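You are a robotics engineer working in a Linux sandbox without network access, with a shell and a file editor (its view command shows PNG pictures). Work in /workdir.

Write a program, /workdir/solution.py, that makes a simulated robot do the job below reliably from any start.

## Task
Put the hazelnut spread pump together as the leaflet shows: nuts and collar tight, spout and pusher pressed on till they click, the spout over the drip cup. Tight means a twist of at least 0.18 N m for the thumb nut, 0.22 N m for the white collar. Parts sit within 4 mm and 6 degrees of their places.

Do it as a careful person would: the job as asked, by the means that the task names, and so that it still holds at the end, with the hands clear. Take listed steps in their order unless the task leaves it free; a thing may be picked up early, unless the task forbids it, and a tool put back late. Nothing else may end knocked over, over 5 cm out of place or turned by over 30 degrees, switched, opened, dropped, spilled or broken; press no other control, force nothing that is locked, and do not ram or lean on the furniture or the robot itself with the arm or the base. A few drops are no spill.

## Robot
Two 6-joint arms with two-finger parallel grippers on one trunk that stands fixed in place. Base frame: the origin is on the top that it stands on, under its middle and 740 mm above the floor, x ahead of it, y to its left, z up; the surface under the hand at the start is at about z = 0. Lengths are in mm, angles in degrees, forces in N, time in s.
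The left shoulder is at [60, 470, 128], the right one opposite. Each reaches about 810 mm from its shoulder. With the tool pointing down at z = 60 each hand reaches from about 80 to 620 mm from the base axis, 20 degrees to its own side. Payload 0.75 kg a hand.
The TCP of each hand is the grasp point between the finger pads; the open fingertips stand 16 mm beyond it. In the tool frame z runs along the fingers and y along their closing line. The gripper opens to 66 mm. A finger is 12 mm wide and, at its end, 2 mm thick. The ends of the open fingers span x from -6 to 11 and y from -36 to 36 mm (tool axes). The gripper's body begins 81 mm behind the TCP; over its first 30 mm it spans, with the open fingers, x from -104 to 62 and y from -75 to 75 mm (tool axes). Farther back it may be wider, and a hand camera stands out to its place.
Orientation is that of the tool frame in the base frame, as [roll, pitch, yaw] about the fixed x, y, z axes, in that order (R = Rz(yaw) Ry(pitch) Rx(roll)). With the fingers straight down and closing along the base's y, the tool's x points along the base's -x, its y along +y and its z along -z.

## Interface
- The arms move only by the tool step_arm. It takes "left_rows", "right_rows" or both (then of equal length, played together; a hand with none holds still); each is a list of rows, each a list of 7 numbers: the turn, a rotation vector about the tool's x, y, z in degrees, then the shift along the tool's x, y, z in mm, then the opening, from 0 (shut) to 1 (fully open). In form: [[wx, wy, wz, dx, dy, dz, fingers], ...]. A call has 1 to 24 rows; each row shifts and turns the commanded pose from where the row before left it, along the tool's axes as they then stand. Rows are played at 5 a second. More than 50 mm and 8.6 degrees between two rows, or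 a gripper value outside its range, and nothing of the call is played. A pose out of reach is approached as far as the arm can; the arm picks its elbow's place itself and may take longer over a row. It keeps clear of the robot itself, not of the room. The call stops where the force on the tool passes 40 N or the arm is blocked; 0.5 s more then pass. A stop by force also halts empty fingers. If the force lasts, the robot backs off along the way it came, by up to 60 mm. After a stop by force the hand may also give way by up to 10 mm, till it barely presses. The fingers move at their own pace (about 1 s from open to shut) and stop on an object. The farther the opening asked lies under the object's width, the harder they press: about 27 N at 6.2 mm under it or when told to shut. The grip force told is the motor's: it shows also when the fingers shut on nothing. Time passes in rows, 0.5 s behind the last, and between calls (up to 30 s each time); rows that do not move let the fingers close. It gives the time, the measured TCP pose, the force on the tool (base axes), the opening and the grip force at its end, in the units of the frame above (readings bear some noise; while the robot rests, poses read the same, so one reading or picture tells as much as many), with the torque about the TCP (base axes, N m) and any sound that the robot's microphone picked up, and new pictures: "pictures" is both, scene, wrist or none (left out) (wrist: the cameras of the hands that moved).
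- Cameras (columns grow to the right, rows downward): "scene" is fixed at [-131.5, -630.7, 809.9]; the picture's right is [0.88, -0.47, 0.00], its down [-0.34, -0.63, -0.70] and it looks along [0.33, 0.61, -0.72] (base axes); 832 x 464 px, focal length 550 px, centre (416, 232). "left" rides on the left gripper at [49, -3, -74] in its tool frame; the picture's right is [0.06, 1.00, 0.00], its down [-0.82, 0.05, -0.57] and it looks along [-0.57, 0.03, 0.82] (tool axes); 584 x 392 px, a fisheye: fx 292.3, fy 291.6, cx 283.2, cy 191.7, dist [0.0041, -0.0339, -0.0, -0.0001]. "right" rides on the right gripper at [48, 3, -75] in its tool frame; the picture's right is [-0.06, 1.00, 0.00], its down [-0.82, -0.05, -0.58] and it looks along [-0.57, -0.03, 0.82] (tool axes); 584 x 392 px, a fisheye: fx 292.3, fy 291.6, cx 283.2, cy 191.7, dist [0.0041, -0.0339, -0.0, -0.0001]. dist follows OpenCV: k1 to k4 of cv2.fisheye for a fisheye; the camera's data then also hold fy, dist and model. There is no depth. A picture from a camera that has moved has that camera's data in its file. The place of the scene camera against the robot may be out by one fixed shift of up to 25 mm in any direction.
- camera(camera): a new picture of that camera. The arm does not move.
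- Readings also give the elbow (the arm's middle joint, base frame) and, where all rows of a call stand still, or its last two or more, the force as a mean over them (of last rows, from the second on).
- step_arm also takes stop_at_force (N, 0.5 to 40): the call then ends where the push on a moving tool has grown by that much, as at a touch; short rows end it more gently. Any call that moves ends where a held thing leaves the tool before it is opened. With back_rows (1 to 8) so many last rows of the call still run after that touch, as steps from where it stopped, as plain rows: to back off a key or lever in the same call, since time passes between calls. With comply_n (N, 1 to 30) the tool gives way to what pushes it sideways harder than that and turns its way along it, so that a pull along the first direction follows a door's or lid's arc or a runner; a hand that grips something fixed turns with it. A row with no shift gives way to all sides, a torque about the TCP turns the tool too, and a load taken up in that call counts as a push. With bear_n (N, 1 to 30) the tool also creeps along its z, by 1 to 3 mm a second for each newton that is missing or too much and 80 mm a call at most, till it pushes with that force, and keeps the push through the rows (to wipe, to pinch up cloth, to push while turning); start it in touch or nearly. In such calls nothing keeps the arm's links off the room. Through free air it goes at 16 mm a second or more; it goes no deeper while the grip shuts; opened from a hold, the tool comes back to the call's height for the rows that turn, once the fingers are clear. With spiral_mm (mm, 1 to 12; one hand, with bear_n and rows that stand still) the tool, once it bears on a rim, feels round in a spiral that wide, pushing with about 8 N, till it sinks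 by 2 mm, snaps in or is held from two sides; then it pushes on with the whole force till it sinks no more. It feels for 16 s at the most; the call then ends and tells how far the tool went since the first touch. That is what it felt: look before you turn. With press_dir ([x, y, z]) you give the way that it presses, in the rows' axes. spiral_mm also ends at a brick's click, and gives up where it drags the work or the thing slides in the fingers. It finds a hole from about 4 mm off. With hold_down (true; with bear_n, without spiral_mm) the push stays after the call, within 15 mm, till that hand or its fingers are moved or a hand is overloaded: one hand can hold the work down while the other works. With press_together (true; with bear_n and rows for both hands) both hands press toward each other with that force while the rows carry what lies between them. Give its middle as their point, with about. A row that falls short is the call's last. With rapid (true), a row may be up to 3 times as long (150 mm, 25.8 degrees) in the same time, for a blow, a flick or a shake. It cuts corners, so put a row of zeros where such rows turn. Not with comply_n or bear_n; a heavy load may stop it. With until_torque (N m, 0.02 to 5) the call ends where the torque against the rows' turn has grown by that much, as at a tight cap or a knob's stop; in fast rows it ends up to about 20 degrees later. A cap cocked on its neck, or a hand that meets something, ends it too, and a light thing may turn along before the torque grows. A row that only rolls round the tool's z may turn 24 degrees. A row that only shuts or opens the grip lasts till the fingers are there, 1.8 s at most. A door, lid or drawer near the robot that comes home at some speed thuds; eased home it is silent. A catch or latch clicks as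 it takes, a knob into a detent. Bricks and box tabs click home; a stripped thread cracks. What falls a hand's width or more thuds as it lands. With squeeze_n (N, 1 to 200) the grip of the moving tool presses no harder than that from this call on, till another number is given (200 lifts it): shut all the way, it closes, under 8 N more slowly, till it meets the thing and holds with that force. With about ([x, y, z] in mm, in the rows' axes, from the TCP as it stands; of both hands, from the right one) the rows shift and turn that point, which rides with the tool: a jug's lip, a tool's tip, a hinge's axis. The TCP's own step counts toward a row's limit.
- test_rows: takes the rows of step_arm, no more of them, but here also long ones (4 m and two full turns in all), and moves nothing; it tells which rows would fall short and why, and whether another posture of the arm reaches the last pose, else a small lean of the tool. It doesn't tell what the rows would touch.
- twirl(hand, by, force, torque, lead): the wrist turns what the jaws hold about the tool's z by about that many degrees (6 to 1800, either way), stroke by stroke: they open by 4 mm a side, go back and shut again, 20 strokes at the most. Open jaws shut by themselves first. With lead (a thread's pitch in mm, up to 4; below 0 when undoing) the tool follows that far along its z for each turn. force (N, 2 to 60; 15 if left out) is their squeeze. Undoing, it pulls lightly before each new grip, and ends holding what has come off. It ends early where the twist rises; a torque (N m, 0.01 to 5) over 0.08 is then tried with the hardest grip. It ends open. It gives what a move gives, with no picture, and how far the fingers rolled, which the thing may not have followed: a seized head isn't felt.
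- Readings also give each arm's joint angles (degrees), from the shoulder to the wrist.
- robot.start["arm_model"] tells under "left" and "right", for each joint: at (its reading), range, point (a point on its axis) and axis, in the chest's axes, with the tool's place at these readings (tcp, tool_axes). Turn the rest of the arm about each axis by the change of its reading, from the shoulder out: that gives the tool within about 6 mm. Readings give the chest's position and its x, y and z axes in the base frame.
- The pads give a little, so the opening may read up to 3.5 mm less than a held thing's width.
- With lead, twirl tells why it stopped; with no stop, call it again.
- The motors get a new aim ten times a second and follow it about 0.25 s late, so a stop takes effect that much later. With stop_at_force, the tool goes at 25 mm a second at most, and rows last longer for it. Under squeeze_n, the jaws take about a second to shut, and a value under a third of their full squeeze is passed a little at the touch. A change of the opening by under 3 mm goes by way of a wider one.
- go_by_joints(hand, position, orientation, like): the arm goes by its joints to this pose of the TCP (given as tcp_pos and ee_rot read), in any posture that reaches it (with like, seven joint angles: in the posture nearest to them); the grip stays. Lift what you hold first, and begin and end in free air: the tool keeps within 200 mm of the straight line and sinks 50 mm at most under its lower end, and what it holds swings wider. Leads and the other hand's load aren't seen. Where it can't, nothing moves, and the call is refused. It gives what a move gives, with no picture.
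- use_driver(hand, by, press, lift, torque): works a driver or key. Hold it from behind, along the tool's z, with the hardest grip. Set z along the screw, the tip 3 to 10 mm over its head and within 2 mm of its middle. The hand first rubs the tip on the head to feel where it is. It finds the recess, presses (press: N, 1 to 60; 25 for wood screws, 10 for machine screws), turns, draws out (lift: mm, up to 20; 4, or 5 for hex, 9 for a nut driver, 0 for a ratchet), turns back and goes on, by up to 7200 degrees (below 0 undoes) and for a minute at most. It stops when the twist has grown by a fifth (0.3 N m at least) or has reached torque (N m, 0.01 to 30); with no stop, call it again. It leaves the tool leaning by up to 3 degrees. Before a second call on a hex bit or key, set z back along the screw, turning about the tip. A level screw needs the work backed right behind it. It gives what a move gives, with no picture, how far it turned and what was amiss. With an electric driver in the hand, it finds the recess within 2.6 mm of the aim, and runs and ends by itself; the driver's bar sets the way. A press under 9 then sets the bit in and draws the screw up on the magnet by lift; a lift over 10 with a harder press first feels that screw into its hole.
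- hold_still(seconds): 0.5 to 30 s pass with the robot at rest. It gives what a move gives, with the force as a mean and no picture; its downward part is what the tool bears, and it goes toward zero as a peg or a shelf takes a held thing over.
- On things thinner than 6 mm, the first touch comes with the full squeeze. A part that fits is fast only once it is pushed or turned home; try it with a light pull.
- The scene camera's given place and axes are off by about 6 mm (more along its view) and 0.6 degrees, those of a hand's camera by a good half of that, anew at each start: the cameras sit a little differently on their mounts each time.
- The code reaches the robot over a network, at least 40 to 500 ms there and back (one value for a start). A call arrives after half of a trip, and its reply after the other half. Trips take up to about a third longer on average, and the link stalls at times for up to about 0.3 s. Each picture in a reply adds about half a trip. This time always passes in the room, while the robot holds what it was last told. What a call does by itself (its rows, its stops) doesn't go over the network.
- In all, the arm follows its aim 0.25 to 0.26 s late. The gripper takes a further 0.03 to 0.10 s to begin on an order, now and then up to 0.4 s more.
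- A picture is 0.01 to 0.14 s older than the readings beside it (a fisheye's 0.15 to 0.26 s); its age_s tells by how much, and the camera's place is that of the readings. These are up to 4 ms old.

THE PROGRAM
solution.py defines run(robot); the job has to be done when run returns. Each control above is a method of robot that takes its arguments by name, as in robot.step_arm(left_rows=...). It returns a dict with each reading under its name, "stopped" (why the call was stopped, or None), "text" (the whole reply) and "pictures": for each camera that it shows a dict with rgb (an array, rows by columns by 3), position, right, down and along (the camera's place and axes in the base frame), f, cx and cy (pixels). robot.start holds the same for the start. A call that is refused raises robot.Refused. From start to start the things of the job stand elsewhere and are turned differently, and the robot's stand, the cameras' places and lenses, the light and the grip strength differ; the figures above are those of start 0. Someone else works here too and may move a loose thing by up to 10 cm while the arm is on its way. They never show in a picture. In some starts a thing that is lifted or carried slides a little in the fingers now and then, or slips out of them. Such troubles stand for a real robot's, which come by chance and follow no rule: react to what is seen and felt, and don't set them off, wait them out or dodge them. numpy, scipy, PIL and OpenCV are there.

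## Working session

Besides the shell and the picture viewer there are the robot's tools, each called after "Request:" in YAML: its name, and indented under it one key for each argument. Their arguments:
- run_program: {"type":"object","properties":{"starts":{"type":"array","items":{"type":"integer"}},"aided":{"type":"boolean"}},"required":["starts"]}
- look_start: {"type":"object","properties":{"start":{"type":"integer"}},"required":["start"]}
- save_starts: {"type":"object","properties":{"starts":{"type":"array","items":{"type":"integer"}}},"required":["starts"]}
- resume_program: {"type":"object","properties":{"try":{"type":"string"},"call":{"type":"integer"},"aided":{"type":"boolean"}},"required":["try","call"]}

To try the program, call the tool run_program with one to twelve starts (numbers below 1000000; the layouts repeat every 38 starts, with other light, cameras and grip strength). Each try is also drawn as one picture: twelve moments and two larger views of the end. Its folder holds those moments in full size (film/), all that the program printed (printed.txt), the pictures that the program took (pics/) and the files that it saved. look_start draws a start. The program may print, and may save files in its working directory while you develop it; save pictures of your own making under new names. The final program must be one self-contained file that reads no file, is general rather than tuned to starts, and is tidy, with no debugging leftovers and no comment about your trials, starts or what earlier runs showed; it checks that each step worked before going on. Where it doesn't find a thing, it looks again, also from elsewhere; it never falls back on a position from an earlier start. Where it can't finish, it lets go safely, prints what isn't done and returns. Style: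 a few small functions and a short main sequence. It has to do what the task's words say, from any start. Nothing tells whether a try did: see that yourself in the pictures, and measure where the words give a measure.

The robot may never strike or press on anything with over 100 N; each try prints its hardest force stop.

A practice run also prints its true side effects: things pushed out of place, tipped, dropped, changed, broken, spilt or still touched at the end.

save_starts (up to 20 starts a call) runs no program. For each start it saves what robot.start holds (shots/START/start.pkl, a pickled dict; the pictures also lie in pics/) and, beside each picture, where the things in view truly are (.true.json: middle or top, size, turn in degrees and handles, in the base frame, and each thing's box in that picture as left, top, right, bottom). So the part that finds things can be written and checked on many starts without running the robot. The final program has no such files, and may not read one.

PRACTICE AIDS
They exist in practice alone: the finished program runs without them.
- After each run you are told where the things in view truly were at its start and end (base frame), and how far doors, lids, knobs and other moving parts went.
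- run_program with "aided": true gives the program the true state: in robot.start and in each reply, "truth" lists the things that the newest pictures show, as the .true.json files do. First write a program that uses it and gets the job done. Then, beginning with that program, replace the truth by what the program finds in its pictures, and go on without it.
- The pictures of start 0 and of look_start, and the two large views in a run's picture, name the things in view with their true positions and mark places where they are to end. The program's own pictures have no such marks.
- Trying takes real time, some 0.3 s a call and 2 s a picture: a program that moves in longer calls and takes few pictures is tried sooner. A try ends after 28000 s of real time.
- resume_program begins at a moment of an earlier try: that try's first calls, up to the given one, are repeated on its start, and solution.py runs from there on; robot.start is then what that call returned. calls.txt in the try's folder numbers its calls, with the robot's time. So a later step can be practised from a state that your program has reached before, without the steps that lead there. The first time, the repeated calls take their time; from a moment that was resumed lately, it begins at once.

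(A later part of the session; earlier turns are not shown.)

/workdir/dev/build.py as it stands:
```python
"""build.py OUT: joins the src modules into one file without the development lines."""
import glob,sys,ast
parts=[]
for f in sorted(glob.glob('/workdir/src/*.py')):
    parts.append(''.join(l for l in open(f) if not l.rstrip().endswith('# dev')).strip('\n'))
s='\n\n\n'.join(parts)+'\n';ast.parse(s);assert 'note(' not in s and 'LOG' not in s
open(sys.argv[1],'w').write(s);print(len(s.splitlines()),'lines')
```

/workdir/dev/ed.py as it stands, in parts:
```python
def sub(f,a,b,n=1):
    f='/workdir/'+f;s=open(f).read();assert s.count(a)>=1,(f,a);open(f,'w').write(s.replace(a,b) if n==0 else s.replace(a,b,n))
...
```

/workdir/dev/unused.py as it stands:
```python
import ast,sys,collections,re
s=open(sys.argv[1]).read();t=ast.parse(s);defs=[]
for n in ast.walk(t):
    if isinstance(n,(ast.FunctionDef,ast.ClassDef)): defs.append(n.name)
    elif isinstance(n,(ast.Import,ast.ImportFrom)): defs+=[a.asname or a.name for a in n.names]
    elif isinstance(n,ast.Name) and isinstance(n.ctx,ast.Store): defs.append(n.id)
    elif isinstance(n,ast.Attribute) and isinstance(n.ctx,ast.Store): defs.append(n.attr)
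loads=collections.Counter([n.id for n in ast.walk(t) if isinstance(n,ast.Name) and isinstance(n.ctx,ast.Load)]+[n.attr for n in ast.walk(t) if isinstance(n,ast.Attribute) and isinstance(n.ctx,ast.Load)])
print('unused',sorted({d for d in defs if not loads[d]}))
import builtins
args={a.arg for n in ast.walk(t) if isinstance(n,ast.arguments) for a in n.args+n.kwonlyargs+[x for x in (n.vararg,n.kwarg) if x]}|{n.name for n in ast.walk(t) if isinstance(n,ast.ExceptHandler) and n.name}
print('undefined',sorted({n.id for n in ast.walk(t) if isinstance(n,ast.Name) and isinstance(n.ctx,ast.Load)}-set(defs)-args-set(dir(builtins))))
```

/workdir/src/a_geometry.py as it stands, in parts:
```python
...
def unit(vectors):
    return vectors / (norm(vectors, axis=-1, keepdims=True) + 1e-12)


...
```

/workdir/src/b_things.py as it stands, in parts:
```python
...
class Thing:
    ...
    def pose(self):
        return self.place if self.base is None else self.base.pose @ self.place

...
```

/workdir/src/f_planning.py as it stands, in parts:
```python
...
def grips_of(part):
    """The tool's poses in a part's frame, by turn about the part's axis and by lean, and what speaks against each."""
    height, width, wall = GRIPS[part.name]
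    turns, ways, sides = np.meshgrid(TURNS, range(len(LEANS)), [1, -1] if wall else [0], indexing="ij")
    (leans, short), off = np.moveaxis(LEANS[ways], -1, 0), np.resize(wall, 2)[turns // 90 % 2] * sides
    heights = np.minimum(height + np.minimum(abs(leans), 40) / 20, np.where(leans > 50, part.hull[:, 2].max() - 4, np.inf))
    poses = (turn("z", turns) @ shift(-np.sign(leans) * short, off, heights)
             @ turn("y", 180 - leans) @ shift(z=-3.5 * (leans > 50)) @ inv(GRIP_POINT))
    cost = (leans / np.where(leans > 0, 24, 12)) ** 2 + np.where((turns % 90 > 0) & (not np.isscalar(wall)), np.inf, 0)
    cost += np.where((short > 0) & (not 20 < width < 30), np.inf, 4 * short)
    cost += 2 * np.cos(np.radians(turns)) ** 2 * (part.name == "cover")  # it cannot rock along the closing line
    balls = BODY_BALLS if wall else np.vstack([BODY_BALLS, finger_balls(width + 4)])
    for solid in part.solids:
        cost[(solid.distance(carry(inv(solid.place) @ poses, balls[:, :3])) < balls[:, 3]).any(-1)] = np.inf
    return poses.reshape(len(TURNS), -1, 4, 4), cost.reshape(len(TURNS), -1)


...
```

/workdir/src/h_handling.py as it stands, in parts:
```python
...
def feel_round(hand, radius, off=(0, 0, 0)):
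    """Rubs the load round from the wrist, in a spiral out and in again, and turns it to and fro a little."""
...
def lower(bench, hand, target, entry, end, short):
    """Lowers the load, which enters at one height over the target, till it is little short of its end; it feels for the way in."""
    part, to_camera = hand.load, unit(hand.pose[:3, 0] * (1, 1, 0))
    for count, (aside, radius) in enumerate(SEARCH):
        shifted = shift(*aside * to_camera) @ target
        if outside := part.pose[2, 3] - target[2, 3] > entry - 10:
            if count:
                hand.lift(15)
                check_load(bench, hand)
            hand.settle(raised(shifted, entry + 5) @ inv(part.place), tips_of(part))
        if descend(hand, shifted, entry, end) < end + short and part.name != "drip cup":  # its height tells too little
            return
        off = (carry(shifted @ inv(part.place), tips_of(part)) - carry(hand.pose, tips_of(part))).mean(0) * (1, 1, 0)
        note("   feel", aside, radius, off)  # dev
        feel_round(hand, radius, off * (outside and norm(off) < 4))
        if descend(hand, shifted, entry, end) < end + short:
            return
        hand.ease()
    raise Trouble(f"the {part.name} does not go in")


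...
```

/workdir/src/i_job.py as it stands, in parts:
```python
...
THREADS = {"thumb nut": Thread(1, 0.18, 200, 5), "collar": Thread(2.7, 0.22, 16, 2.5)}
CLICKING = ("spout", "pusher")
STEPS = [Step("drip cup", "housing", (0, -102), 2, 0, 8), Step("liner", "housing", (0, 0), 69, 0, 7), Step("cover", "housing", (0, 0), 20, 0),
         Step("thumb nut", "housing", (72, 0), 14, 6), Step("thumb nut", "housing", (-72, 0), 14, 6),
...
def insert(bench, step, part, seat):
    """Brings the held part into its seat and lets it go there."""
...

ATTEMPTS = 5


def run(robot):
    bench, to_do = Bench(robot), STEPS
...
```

```bash
cd /workdir; cp -r src dev/src038; python3 - <<'E'
import sys;sys.path.insert(0,'dev')
from ed import sub
sub('src/f_planning.py','height + np.minimum(abs(leans), 40) / 20,','height + abs(leans.clip(0 if wall else -40, 40)) / 20,')
sub('src/h_handling.py','''    part, to_camera = hand.load, unit(hand.pose[:3, 0] * (1, 1, 0))
''','''    part, to_camera = hand.load, unit(hand.pose[:3, 0] * (1, 1, 0))
    shallow = part.name == "drip cup"  # its height tells too little, so it is always rubbed round, and widely
''')
sub('src/h_handling.py','''< end + short and part.name != "drip cup":  # its height tells too little''','''< end + short and not shallow:''')
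sub('src/h_handling.py','feel_round(hand, radius, off * (outside','feel_round(hand, max(radius, 5 * shallow), off * (outside')
sub('src/i_job.py','''ATTEMPTS = 5


''','')
sub('src/i_job.py','''CLICKING = ("spout", "pusher")
''','''CLICKING, ATTEMPTS = ("spout", "pusher"), 6
''')
E
cat src/c_camera.py src/d_finding.py
```

```text
# ---------------------------------------------------------------- pictures

FINGER_OUTLINE = np.array([(-28, 7, -56), (-2.4, -0.1, 15.7), (7.5, -0.1, 15.7), (7.5, 1.3, 15.7),
                           (19.5, 22, -38), (25.5, 25, -44), (25.5, 120, -44)])
FINGER_EDGES = np.array([[(7.5, -0.1, 15.7), (-2.4, -0.1, 15.7)], [(-2.4, -0.1, 15.7), (-17.6, 4.15, -26.7)],
                         [(7.5, 1.28, 15.7), (12.9, 13.6, -11.7)]])


COLOURS = {"table": [(0, 0, 0), (0.02, 0, 0.04), (-0.01, 0, -0.04)], "light": [(0.12, -0.1, 0.03), (0.1, -0.08, -0.005)],
           "dark": [(0.12, -0.08, -0.06), (0.06, -0.02, -0.12)], "yellow": [(0.22, -0.45, -0.02), (0.45, -1.1, 0)],
           "red": [(0.55, -0.08, -0.03), (1, -0.15, -0.06)], "brown": [(0.4, -0.28, -0.04)], "blue": [(-0.2, 0.35, -0.04)]}


def lookup(image, pixels):
    flat = pixels.reshape(-1, 2).astype(np.float32)
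    padded = np.resize(flat, (len(flat) // 1000 + 1, 1000, 2))
    values = cv2.remap(image, padded, None, cv2.INTER_LINEAR)
    return values.reshape(-1, *image.shape[2:])[:len(flat)].reshape(pixels.shape[:-1] + image.shape[2:])


FINE, COARSE = 0.6, 1.5


def slopes(rgb, blur):
    lab = cv2.GaussianBlur(cv2.cvtColor(rgb.astype(np.float32) / 255, cv2.COLOR_RGB2Lab), (0, 0), blur)
    dx, dy = (cv2.Sobel(lab, cv2.CV_32F, i, 1 - i) / 8 for i in (1, 0))
    return np.dstack([(dx * dx).sum(2), (dy * dy).sum(2), 2 * (dx * dy).sum(2)])


def contrast(slope, pixels, normals):
    """How much more the colour changes across an edge than along it."""
    xx, yy, xy = np.moveaxis(lookup(slope, pixels), -1, 0)
    nx, ny = normals[..., 0], normals[..., 1]
    across = np.maximum(xx * nx * nx + yy * ny * ny + xy * nx * ny, 0)
    return np.maximum(np.sqrt(across) - np.sqrt(np.maximum(xx + yy - across, 0)), 0)


def nearest_edges(slope, pixels, normals, spread):
    """The way from each pixel to the likeliest edge along its normal, and that edge's weight."""
    way = np.arange(-3 * spread, 3 * spread + 0.01, 0.5 if spread > 1 else 0.25)
    sharp = contrast(slope, pixels[:, None] + way[:, None] * normals[:, None], normals[:, None])
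    merit = sharp / (sharp + 6) * np.exp(-(way / spread) ** 2 / 4)
    merit[:, 1:-1] *= (sharp[:, 1:-1] >= sharp[:, :-2]) & (sharp[:, 1:-1] >= sharp[:, 2:])
    merit[:, [0, -1]] = 0
    best = merit.argmax(1)
    near = sharp**4 * (abs(way - way[best, None]) < 1.3) + 1e-12
    peak = sharp[np.arange(len(best)), best] * (best > 0)
    return (near * way).sum(1) / near.sum(1), (peak / (peak + 2)) ** 2


class Shot:
    """A hand camera's picture with the arm's state when it was taken."""

    def __init__(self, arm, picture):
        self.arm, self.joints, self.gap, self.rgb = arm, arm.joints(), arm.gap(), picture["rgb"]
        self.focal, self.centre = np.array([picture["f"], picture["fy"]]), np.array([picture["cx"], picture["cy"]])
        self.lens = [*picture["dist"][::-1], 1]
        self.error = np.eye(4)
        self.mask_fingers()

    @functools.lru_cache(16)
    def slopes(self, blur):
        return slopes(self.rgb, blur)

    def camera(self):
        return self.error @ self.arm.tool(self.joints) @ self.arm.mount()

    def pixels(self, points):
        """Where points, given in the camera's frame, show."""
        off = np.hypot(points[..., 0], points[..., 1]) + 1e-9
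        angle = np.minimum(np.arctan2(off, points[..., 2]), 1.5)
        return points[..., :2] * (angle * np.polyval(self.lens, angle**2) / off)[..., None] * self.focal + self.centre

    def rays(self, pixels):
        flat = (pixels - self.centre) / self.focal
        angle = seen = norm(flat, axis=-1, keepdims=True)
        for _ in range(6):
            angle = seen / np.polyval(self.lens, angle**2)
        return np.concatenate([unit(flat) * np.sin(angle), np.cos(angle)], -1)

    def edge_pixels(self, points, tangents):
        """Pixels of edge points, the edges' normals there and the length that each point stands for."""
        pixels = self.pixels(points)
        along = (self.pixels(points + 0.01 * tangents) - pixels) * 100
        return pixels, unit(along)[..., ::-1] * (-1, 1), norm(along, axis=-1)

    def outline(self, things, scene):
        """The points of these things' edges that show: owners, points (camera's frame), pixels, normals, weights."""
        camera = self.camera()
        edges = [thing.edges(camera[:3, 3]) for thing in things]
        owners, edges = np.repeat(np.arange(len(things)), [len(e) for e in edges]), np.vstack(edges)
        points = carry(inv(camera), edges[:, :3])
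        pixels, normals, lengths = self.edge_pixels(points, edges[:, 3:] @ camera[:3, :3])
        shows = (lookup(self.clear, pixels) > 0) & (points[:, 2] > 20)
        for thing in scene:
            shows[shows] = ~thing.hides(camera[:3, 3], edges[shows, :3])
        return owners[shows], points[shows], pixels[shows], normals[shows], np.minimum(lengths[shows] / 3, 2)

    def tints(self):
        """Red and blue against green, and the brightness, as logarithms."""
        red, green, blue = np.log(cv2.GaussianBlur(self.rgb, (0, 0), 0.7) + np.float32(4)).transpose(2, 0, 1)
        return np.dstack([red - green, blue - green, 0.08 * green])

    def colours(self):
        """For each pixel, which of the COLOURS it has, counting from 1; 0 where the fingers hide it."""
        usual = np.float32([t for tints in COLOURS.values() for t in tints])
        numbers = np.repeat(np.arange(len(COLOURS)) + 1, [len(tints) for tints in COLOURS.values()])
        likeness = (self.tints() - self.arm.table_tint) @ usual.T - (usual**2).sum(1) / 2
        return (numbers[likeness.argmax(2)] * self.clear).astype(np.uint8)

    def colours_beside(self, things):
        """The colours, 0 also where these things show."""
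        camera, pixels = self.camera(), np.dstack(np.indices(self.clear.shape)[::-1])[1::3, 1::3]
        ends, free = carry(camera, 2000 * self.rays(pixels.reshape(-1, 2))), np.ones(pixels.shape[:2], np.uint8)
        for thing in things:
            free.flat[thing.hides(camera[:3, 3], ends)] = 0
        return self.colours * cv2.resize(cv2.erode(free, None), self.clear.shape[::-1], interpolation=cv2.INTER_NEAREST)

    def mask_fingers(self):
        rows, columns = np.indices(self.rgb.shape[:2])
        hidden = (np.hypot(columns - self.centre[0], rows - self.centre[1]) > 1.04 * self.focal[0]).astype(np.uint8)
        for side in (1, -1):
            corners = (FINGER_OUTLINE + (0, self.gap / 2, 0)) * (1, side, 1)
            outline = self.pixels(carry(inv(self.arm.mount()), np.vstack(np.linspace(corners[:-1], corners[1:], 12, axis=1))))
            cv2.fillPoly(hidden, [np.vstack([outline, (outline[-1, 0], 900), (outline[0, 0], 900)]).round().astype(np.int32)], 1)
        hidden[[0, -1]] = hidden[:, [0, -1]] = 1
        self.clear = 1 - cv2.dilate(hidden, np.ones((5, 5)))


def sight_camera(arm, shots):
    """Finds the camera's place on the gripper from the edges of the fingers."""
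    shot, ends = shots[0], FINGER_EDGES + (0, np.median([s.gap for s in shots]) / 2, 0)
    ends = np.vstack([ends, ends * (1, -1, 1)])
    counts = (8, 30, 30) * 2
    points = np.vstack([a + np.outer(np.linspace(0.1, 0.9, n), b - a) for (a, b), n in zip(ends, counts)])
    tangents = np.repeat(ends[:, 1] - ends[:, 0], counts, 0)
    usual = np.median([s.rgb for s in shots], 0)
    fine, coarse = slopes(usual, FINE), slopes(usual, 2)
    view = inv(arm.sighted)
    normals = shot.edge_pixels(carry(view, points), tangents @ view[:3, :3].T)[1]
    tries = np.array(grid([0], [0], [0], *[np.arange(-15, 15.1, 1.25)] * 3)).T
    merit = contrast(coarse, shot.pixels(carry(view @ as_pose(tries), points)), normals)
    steps = tries[np.sqrt(merit).sum(1).argmax()]
    for spread in (3, 2, 1, 1):
        def place(x):
            return shot.pixels(carry(view @ as_pose(x), points))
        way, weight = nearest_edges(fine, place(steps), normals, spread)
        edges = place(steps) + way[:, None] * normals
        steps = least_squares(lambda x: np.r_[((place(x) - edges) * normals).sum(1) * weight, 2 * x[:3]],
                              steps, loss="cauchy", f_scale=0.4 * spread).x
    arm.sighted = inv(as_pose(steps)) @ arm.sighted
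    for shot in shots:
        shot.mask_fingers()


def table_tint(shots):
    """The commonest tint of what lies between the arms."""
    tints = []
    for shot in shots:
        pixels = shot.pixels(carry(inv(shot.camera()), np.c_[(*grid(range(50, 500, 15), range(-450, 451, 15), [0]),)]))
        tints.append(lookup(shot.tints(), pixels)[lookup(shot.clear, pixels) > 0])
    return np.median(np.vstack(tints), 0)


ERROR_SPREAD = np.tile([1, 0.5, 0.5, 2.5, 2.5, 2.5, 5, 5, 1, 0.3, 0.3, 0.3], len(SIDES))


def shared_features(shots):
    """Pairs of pictures and the rays, in their cameras' frames, to spots that both show."""
    sift, found, pairs = cv2.SIFT_create(contrastThreshold=0.02), [], []
    for shot in shots:
        mask = cv2.erode(shot.clear, np.ones((11, 11)))
        spots, looks = sift.detectAndCompute(cv2.cvtColor(shot.rgb, cv2.COLOR_RGB2GRAY), mask)
        found.append((shot.rays(np.array([s.pt for s in spots]).reshape(-1, 2) - 0.25), looks))
    for (i, (rays_i, looks_i)), (j, (rays_j, looks_j)) in itertools.combinations(enumerate(found), 2):
        if min(len(rays_i), len(rays_j)) > 1:
            pairs += [(i, j, rays_i[a.queryIdx], rays_j[a.trainIdx])
                      for a, b in cv2.BFMatcher().knnMatch(looks_i, looks_j, 2) if a.distance < 0.7 * b.distance]
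    return [np.array(column) for column in zip(*pairs)]


def cameras_with(errors, arms, shots):
    for arm, own in zip(arms, errors.reshape(2, -1)):
        arm.errors = own
    return np.array([shot.camera() for shot in shots])


def calibrate(arms, shots):
    """Finds the errors of the arms' readings: with them, the rays to each shared spot meet."""
    first, second, rays_a, rays_b = shared_features(shots)

    def misses(errors):
        cameras = cameras_with(errors, arms, shots)
        a, b = (np.einsum("nij,nj->ni", cameras[k, :3, :3], rays) for k, rays in ((first, rays_a), (second, rays_b)))
        base = cameras[second, :3, 3] - cameras[first, :3, 3]
        a_side, b_side = np.cross(a, base), np.cross(b, base)
        return 290 * (a_side * b).sum(1) / np.sqrt((a_side**2 + b_side**2).sum(1) + 1)

    errors, prior = np.zeros(24), np.diag(ERROR_SPREAD ** -2.0) * 10
    for spread in np.repeat([16, 8, 4, 2, 1.2], 3):
        miss = misses(errors)
        slope = np.array([misses(errors + e) - miss for e in np.eye(24) * 0.01]) * 100
        weighted = slope / (1 + (miss / spread) ** 2) ** 2 / spread**2
        errors = errors - np.linalg.solve(weighted @ slope.T + prior, weighted @ miss + prior @ errors)
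    cameras_with(errors, arms, shots)
# ---------------------------------------------------------------- measuring and finding

ON_TABLE, UNDER_HAND = (0.01, 0.01, 30, 30, 30, 0.01), (0.01, 0.01, 30, 30, 30, 0.6)
CAMERA_SLACK = (0.04, 0.04, 0.04, 0.2, 0.2, 0.2)
RIGID = (0.001,) * 6
CELL, LEVELS = 4, (4, 12, 22, 45, 75, 105, 180)
LYING = {name: [turn("x", 90)] for name in ("liner", "thumb nut", "spring", "collar", "portion ring")} | {
    "barrel": [turn("x", 87.4)], "piston": [turn("x", 94.8)], "spout": turn("x", 4.8) @ turn("y", [90, -90])}


def edge_terms(shot, things, scene, pivots, moved, spread):
    """How far the edges in a shot lie from those of the things, and how that changes with steps about the pivots."""
    owners, points, pixels, normals, weights = shot.outline(things, scene)
    way, sharp = nearest_edges(shot.slopes(FINE), pixels, normals, spread)
    slope = ((shot.pixels(points + 0.01 * np.eye(3)[:, None]) - pixels) * normals).sum(2).T * 100
    columns = []
    for back, signs in zip([*inv(pivots) @ shot.camera(), np.eye(4)], moved + [[-1] * len(things)]):
        along = slope @ back[:3, :3].T * np.array(signs)[owners, None]
        columns += [np.radians(np.cross(carry(back, points), along)), along]
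    return np.hstack(columns), way, weights * sharp


def fit(shots, scene, loose, slack=RIGID, passes=(4, 2.5, 1.5, 1, 1)):
    """Moves the loose things (thing, pivot, spread of its six steps) till their edges lie on those in the shots.
    The cameras move too, within their slack (six spreads, or the covariance of all their steps)."""
    movers, pivots, spreads = map(list, zip(*loose))
    things = [t for t in scene if any(t.rides_on(m) for m in movers)]
    moved = [[t.rides_on(m) for t in things] for m in movers]
    starts, errors = [(m.place, m.place @ inv(m.pose)) for m in movers], [s.error for s in shots]
    frames = np.array(pivots + [s.camera() for s in shots])
    slack = slack if np.ndim(slack) == 2 else np.diag(np.tile(slack, len(shots)) ** 2)
    prior = block_diag(np.diag(np.concatenate(spreads) ** -2.0), inv(slack))
    steps, shared = np.zeros(len(prior)), 6 * len(movers)
    for spread in passes:
        terms, change = [edge_terms(shot, things, scene, pivots, moved, spread) for shot in shots], np.zeros(len(prior))
        for _ in range(3):
            firmness, pull = prior.copy(), -prior @ steps
            for k, (slope, way, weights) in enumerate(terms):
                own = np.r_[:shared, shared + 6 * k + np.arange(6)]
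                weighted = slope.T * weights / (1 + ((way - slope @ change[own]) / (0.5 * spread + 0.1)) ** 2) ** 2
                firmness[np.ix_(own, own)] += weighted @ slope
                pull[own] += weighted @ way
            change = np.linalg.solve(firmness, pull)
        steps += change
        moves = about(frames, as_pose(steps.reshape(-1, 6)))
        for mover, (place, to_base), move in zip(movers, starts, moves):
            mover.place = about(to_base, move) @ place
        for shot, error, move in zip(shots, errors, moves[len(movers):]):
            shot.error = move @ error


def recalibrate(arms, shots, scene, things):
    """Corrects the arms' errors so that these things, of known size, stand on the table in all shots."""
    errors = np.concatenate([arm.errors for arm in arms])
    changed = [cameras_with(errors + e, arms, shots) for e in np.eye(24) * 0.01]
    back = inv(cameras_with(errors, arms, shots))
    effects = np.array([as_steps(back @ cameras).ravel() for cameras in changed]) * 100
    slack = effects.T * ERROR_SPREAD**2 @ effects + np.diag(np.tile(CAMERA_SLACK, len(shots)) ** 2)
    fit(shots, scene, [(thing, shift(*thing.centre()), ON_TABLE) for thing in things], slack, (3, 2, 1.5, 1))
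    steps = as_steps(back @ cameras_with(errors, arms, shots)).ravel()
    for shot in shots:
        shot.error = np.eye(4)
    cameras_with(errors + ERROR_SPREAD**2 * (effects @ np.linalg.solve(slack, steps)), arms, shots)


def slide(thing, shots, scene, moves):
    """Moves the thing by that one of the moves which puts its edges on the most contrast."""
    merit = np.zeros(len(moves))
    for shot in shots:
        _, points, _, normals, weights = shot.outline([t for t in scene if t.rides_on(thing)], scene)
        few = slice(None, None, 1 + len(points) // 150)
        pixels = shot.pixels(carry(about(inv(shot.camera()), moves), points[few]))
        sharp = contrast(shot.slopes(COARSE), pixels, normals[few])
        merit += (sharp / (sharp + 2) * lookup(shot.clear, pixels)) @ weights[few] * few.step
    thing.put(moves[merit.argmax()] @ thing.pose, thing.base)


def match(thing, shots, scene, trust=0):
    """The share of the thing's edges that the shots show where they should be; with trust, few edges tell little."""
    found, total = trust / 2, trust + 5
    for shot in shots:
        _, _, pixels, normals, weights = shot.outline([t for t in scene if t.rides_on(thing)], scene)
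        way, sharp = nearest_edges(shot.slopes(FINE), pixels, normals, 1)
        found, total = found + (weights * np.sqrt(sharp) * np.exp(-way**2 / 2)).sum(), total + weights.sum()
    return found / total


def best_views(shots, point, count):
    """The shots that show a point from nearest."""
    def distance(shot):
        local = carry(inv(shot.camera()), point)
        return norm(local) + 500 * (lookup(shot.clear, shot.pixels(local[None]))[0] == 0)
    return sorted(shots, key=distance)[:count]


class Plan:
    """How many of the shots show each colour at the spots of level planes over the table, the known things apart."""

    def __init__(self, shots, known):
        self.shots, self.shares, pictures = shots, {}, [shot.colours_beside(known) for shot in shots]
        self.spots = x, y = np.mgrid[-200:860:CELL, -720:720:CELL]
        for level in LEVELS:
            spots, counts = np.float32(np.dstack([x, y, 0 * x + level, 0 * x + 1])), np.zeros((len(COLOURS) + 1, x.size))
            for shot, picture in zip(shots, pictures):
                points = cv2.transform(spots, inv(shot.camera())[:3])
                colours = cv2.remap(picture, np.float32(shot.pixels(points)), None, cv2.INTER_NEAREST)
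                counts[colours.ravel(), np.arange(x.size)] += (np.einsum("ijk,ijk->ij", points, points).ravel() / 300**2) ** -1.5
            self.shares[level] = dict(zip(COLOURS, np.float32(counts[1:] / (counts[1:].sum(0) + 0.02)).reshape(-1, *x.shape)))

    def table(self):
        """The table top, as a flat box."""
        bare = cv2.morphologyEx(np.uint8(self.shares[LEVELS[0]]["table"] > 0.6), cv2.MORPH_OPEN, np.ones((7, 7)))
        _, patches, sizes, _ = cv2.connectedComponentsWithStats(bare)
        middle, size, angle = cv2.minAreaRect(np.float32(self.spots[:, patches == 1 + sizes[1:, -1].argmax()].T))
        return Solid("table", (size[0] / 2, size[1] / 2), -5000, 5000, 0, shift(*middle) @ turn("z", angle))

    def likeness(self, thing, stride):
        """For each shift of the thing from the origin: how far it has its colours there, and table around it."""
        reach = int(thing.radius / CELL / stride) + 4
        x, y = CELL * stride * np.mgrid[-reach:reach + 1, -reach:reach + 1]
        top, footprint, inside, around, areas = carry(thing.pose, thing.hull)[:, 2].max(), np.inf, [], [], []

        def mean(share, mask):
            return cv2.filter2D(share[::stride, ::stride], -1, np.float32(mask / mask.sum()), borderType=cv2.BORDER_CONSTANT)

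        for level in [level for level in LEVELS if level < top + 1]:
            points, shares = np.dstack([x, y, 0 * x + level]), self.shares[level]
            distances = np.array([s.distance(carry(inv(thing.pose @ s.place), points)) for s in thing.coloured])
            footprint = np.minimum(footprint, distances.min(0))
            for colour in {s.colour for s, d in zip(thing.coloured, distances) if d.min() < stride}:
                cut = distances[[s.colour == colour for s in thing.coloured]].min(0) < stride
                plain = colour in ("light", "dark")
                share = (0.5 * shares[colour] + 0.5 * (shares["light"] + shares["dark"])) if plain else shares[colour]
                inside.append(np.log(mean(share, cut) + 0.01))
                around.append(mean(shares["table"], abs(footprint - 9) < 5))
                areas.append(cut.sum() * (1 if plain else 4))
        return np.exp(2 * np.average(inside, 0, areas)) * (np.average(around, 0, areas) + 0.05)

    def guesses(self, thing, tilt):
        """Poses of the thing with that tilt and their likeness, the likeliest first."""
        found, rest, stride = [], thing.resting(tilt), 1 + int(thing.radius / 90)
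        for yaw in [0] if thing.round and tilt[2, 2] == 1 else np.arange(0, 360, 7.5 if thing.radius > 50 else 15):
            thing.put(turn("z", yaw) @ rest)
            likeness = self.likeness(thing, stride)
            peaks = np.argwhere((likeness == cv2.dilate(likeness, np.ones((7, 7)))) & (likeness > 0.03))
            found += [(likeness[i, j], shift(*self.spots[:, i * stride, j * stride]) @ thing.pose) for i, j in peaks]
        return sorted(found, key=lambda guess: -guess[0])


def sideways(reach):
    return shift(*grid(*[np.linspace(-reach, reach, 15)] * 2))


def refit(thing, shots, scene, reach, spread=ON_TABLE):
    """Fits a thing on the table to the shots, within some reach of where it is; gives how well it matches."""
    thing.lay_down()
    start, fits, coiled = thing.pose, [], thing.name == "spring" and len(shots) < 3
    for spin in range(0, 360, 60 if coiled else 360):
        thing.put(start @ turn("z", spin))
        slide(thing, shots, scene, sideways(reach))
        fit(shots, scene, [(thing, shift(*thing.centre()), spread)], passes=(4, 2.5, 1.5, 1))
        fits.append((match(thing, shots, scene), thing.pose))
    merit, thing.place = max(fits, key=lambda f: f[0])
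    if coiled:
        thing.unspin(start)
    return merit


def has_room(thing, scene, table):
    """Whether the thing, where it is, lies on the table and within no other thing."""
    hull = carry(thing.pose, thing.hull[::7])
    core = hull.mean(0) + (hull - hull.mean(0)) * np.resize([1, 0.1, 0.4, 0.7], len(hull))[:, None]
    return (np.mean(table.distance(carry(inv(table.place), hull)) > -12) < 0.35
            and all(np.mean(t.distance(core) < 1) < 0.12 for t in scene if not t.rides_on(thing)))


def find(thing, plan, scene, table):
    """Puts the thing where colours and edges speak most for it; gives how well they do."""
    best = (0, thing.pose)
    for tilt in [np.eye(4), *LYING.get(thing.name, [])]:
        tried, first = [], 0
        for likeness, pose in plan.guesses(thing, tilt):
            if len(tried) > 5 or likeness < 0.45 * first:
                break
            thing.put(pose)
            hull = carry(pose, thing.hull[::7])
            if any(norm(hull - h, axis=1).mean() < 0.3 * thing.radius + 8 for h in tried) or not has_room(thing, scene, table):
                continue
            tried, first = tried + [hull], first or likeness
            merit = refit(thing, best_views(plan.shots, thing.centre(), 7), scene, 8 + thing.radius / 6)
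            merit *= has_room(thing, scene, table) * 0.65 ** sum(norm(thing.centre() - spot) < 15 for spot in thing.missed_at)
            LOG.append((thing.name, tilt, likeness, merit, thing.pose))  # dev
            best = max(best, (merit * likeness**0.5, thing.pose), key=lambda b: b[0])
        if best[0] > 0.33 and tilt[2, 2] == 1:
            break
    thing.put(best[1])
    return best[0]
```

```bash
cd /workdir; python3 dev/build.py solution.py; python3 dev/unused.py solution.py; wc -l solution.py; grep -n "note(\|# dev\|LOG" solution.py; python3 -c "
import runpy;g=runpy.run_path('solution.py');print(g['ATTEMPTS'])"; awk 'length>140' solution.py | wc -l
```

```text
1618 lines
unused ['_', 'run']
undefined []
1618 solution.py
6
3
```

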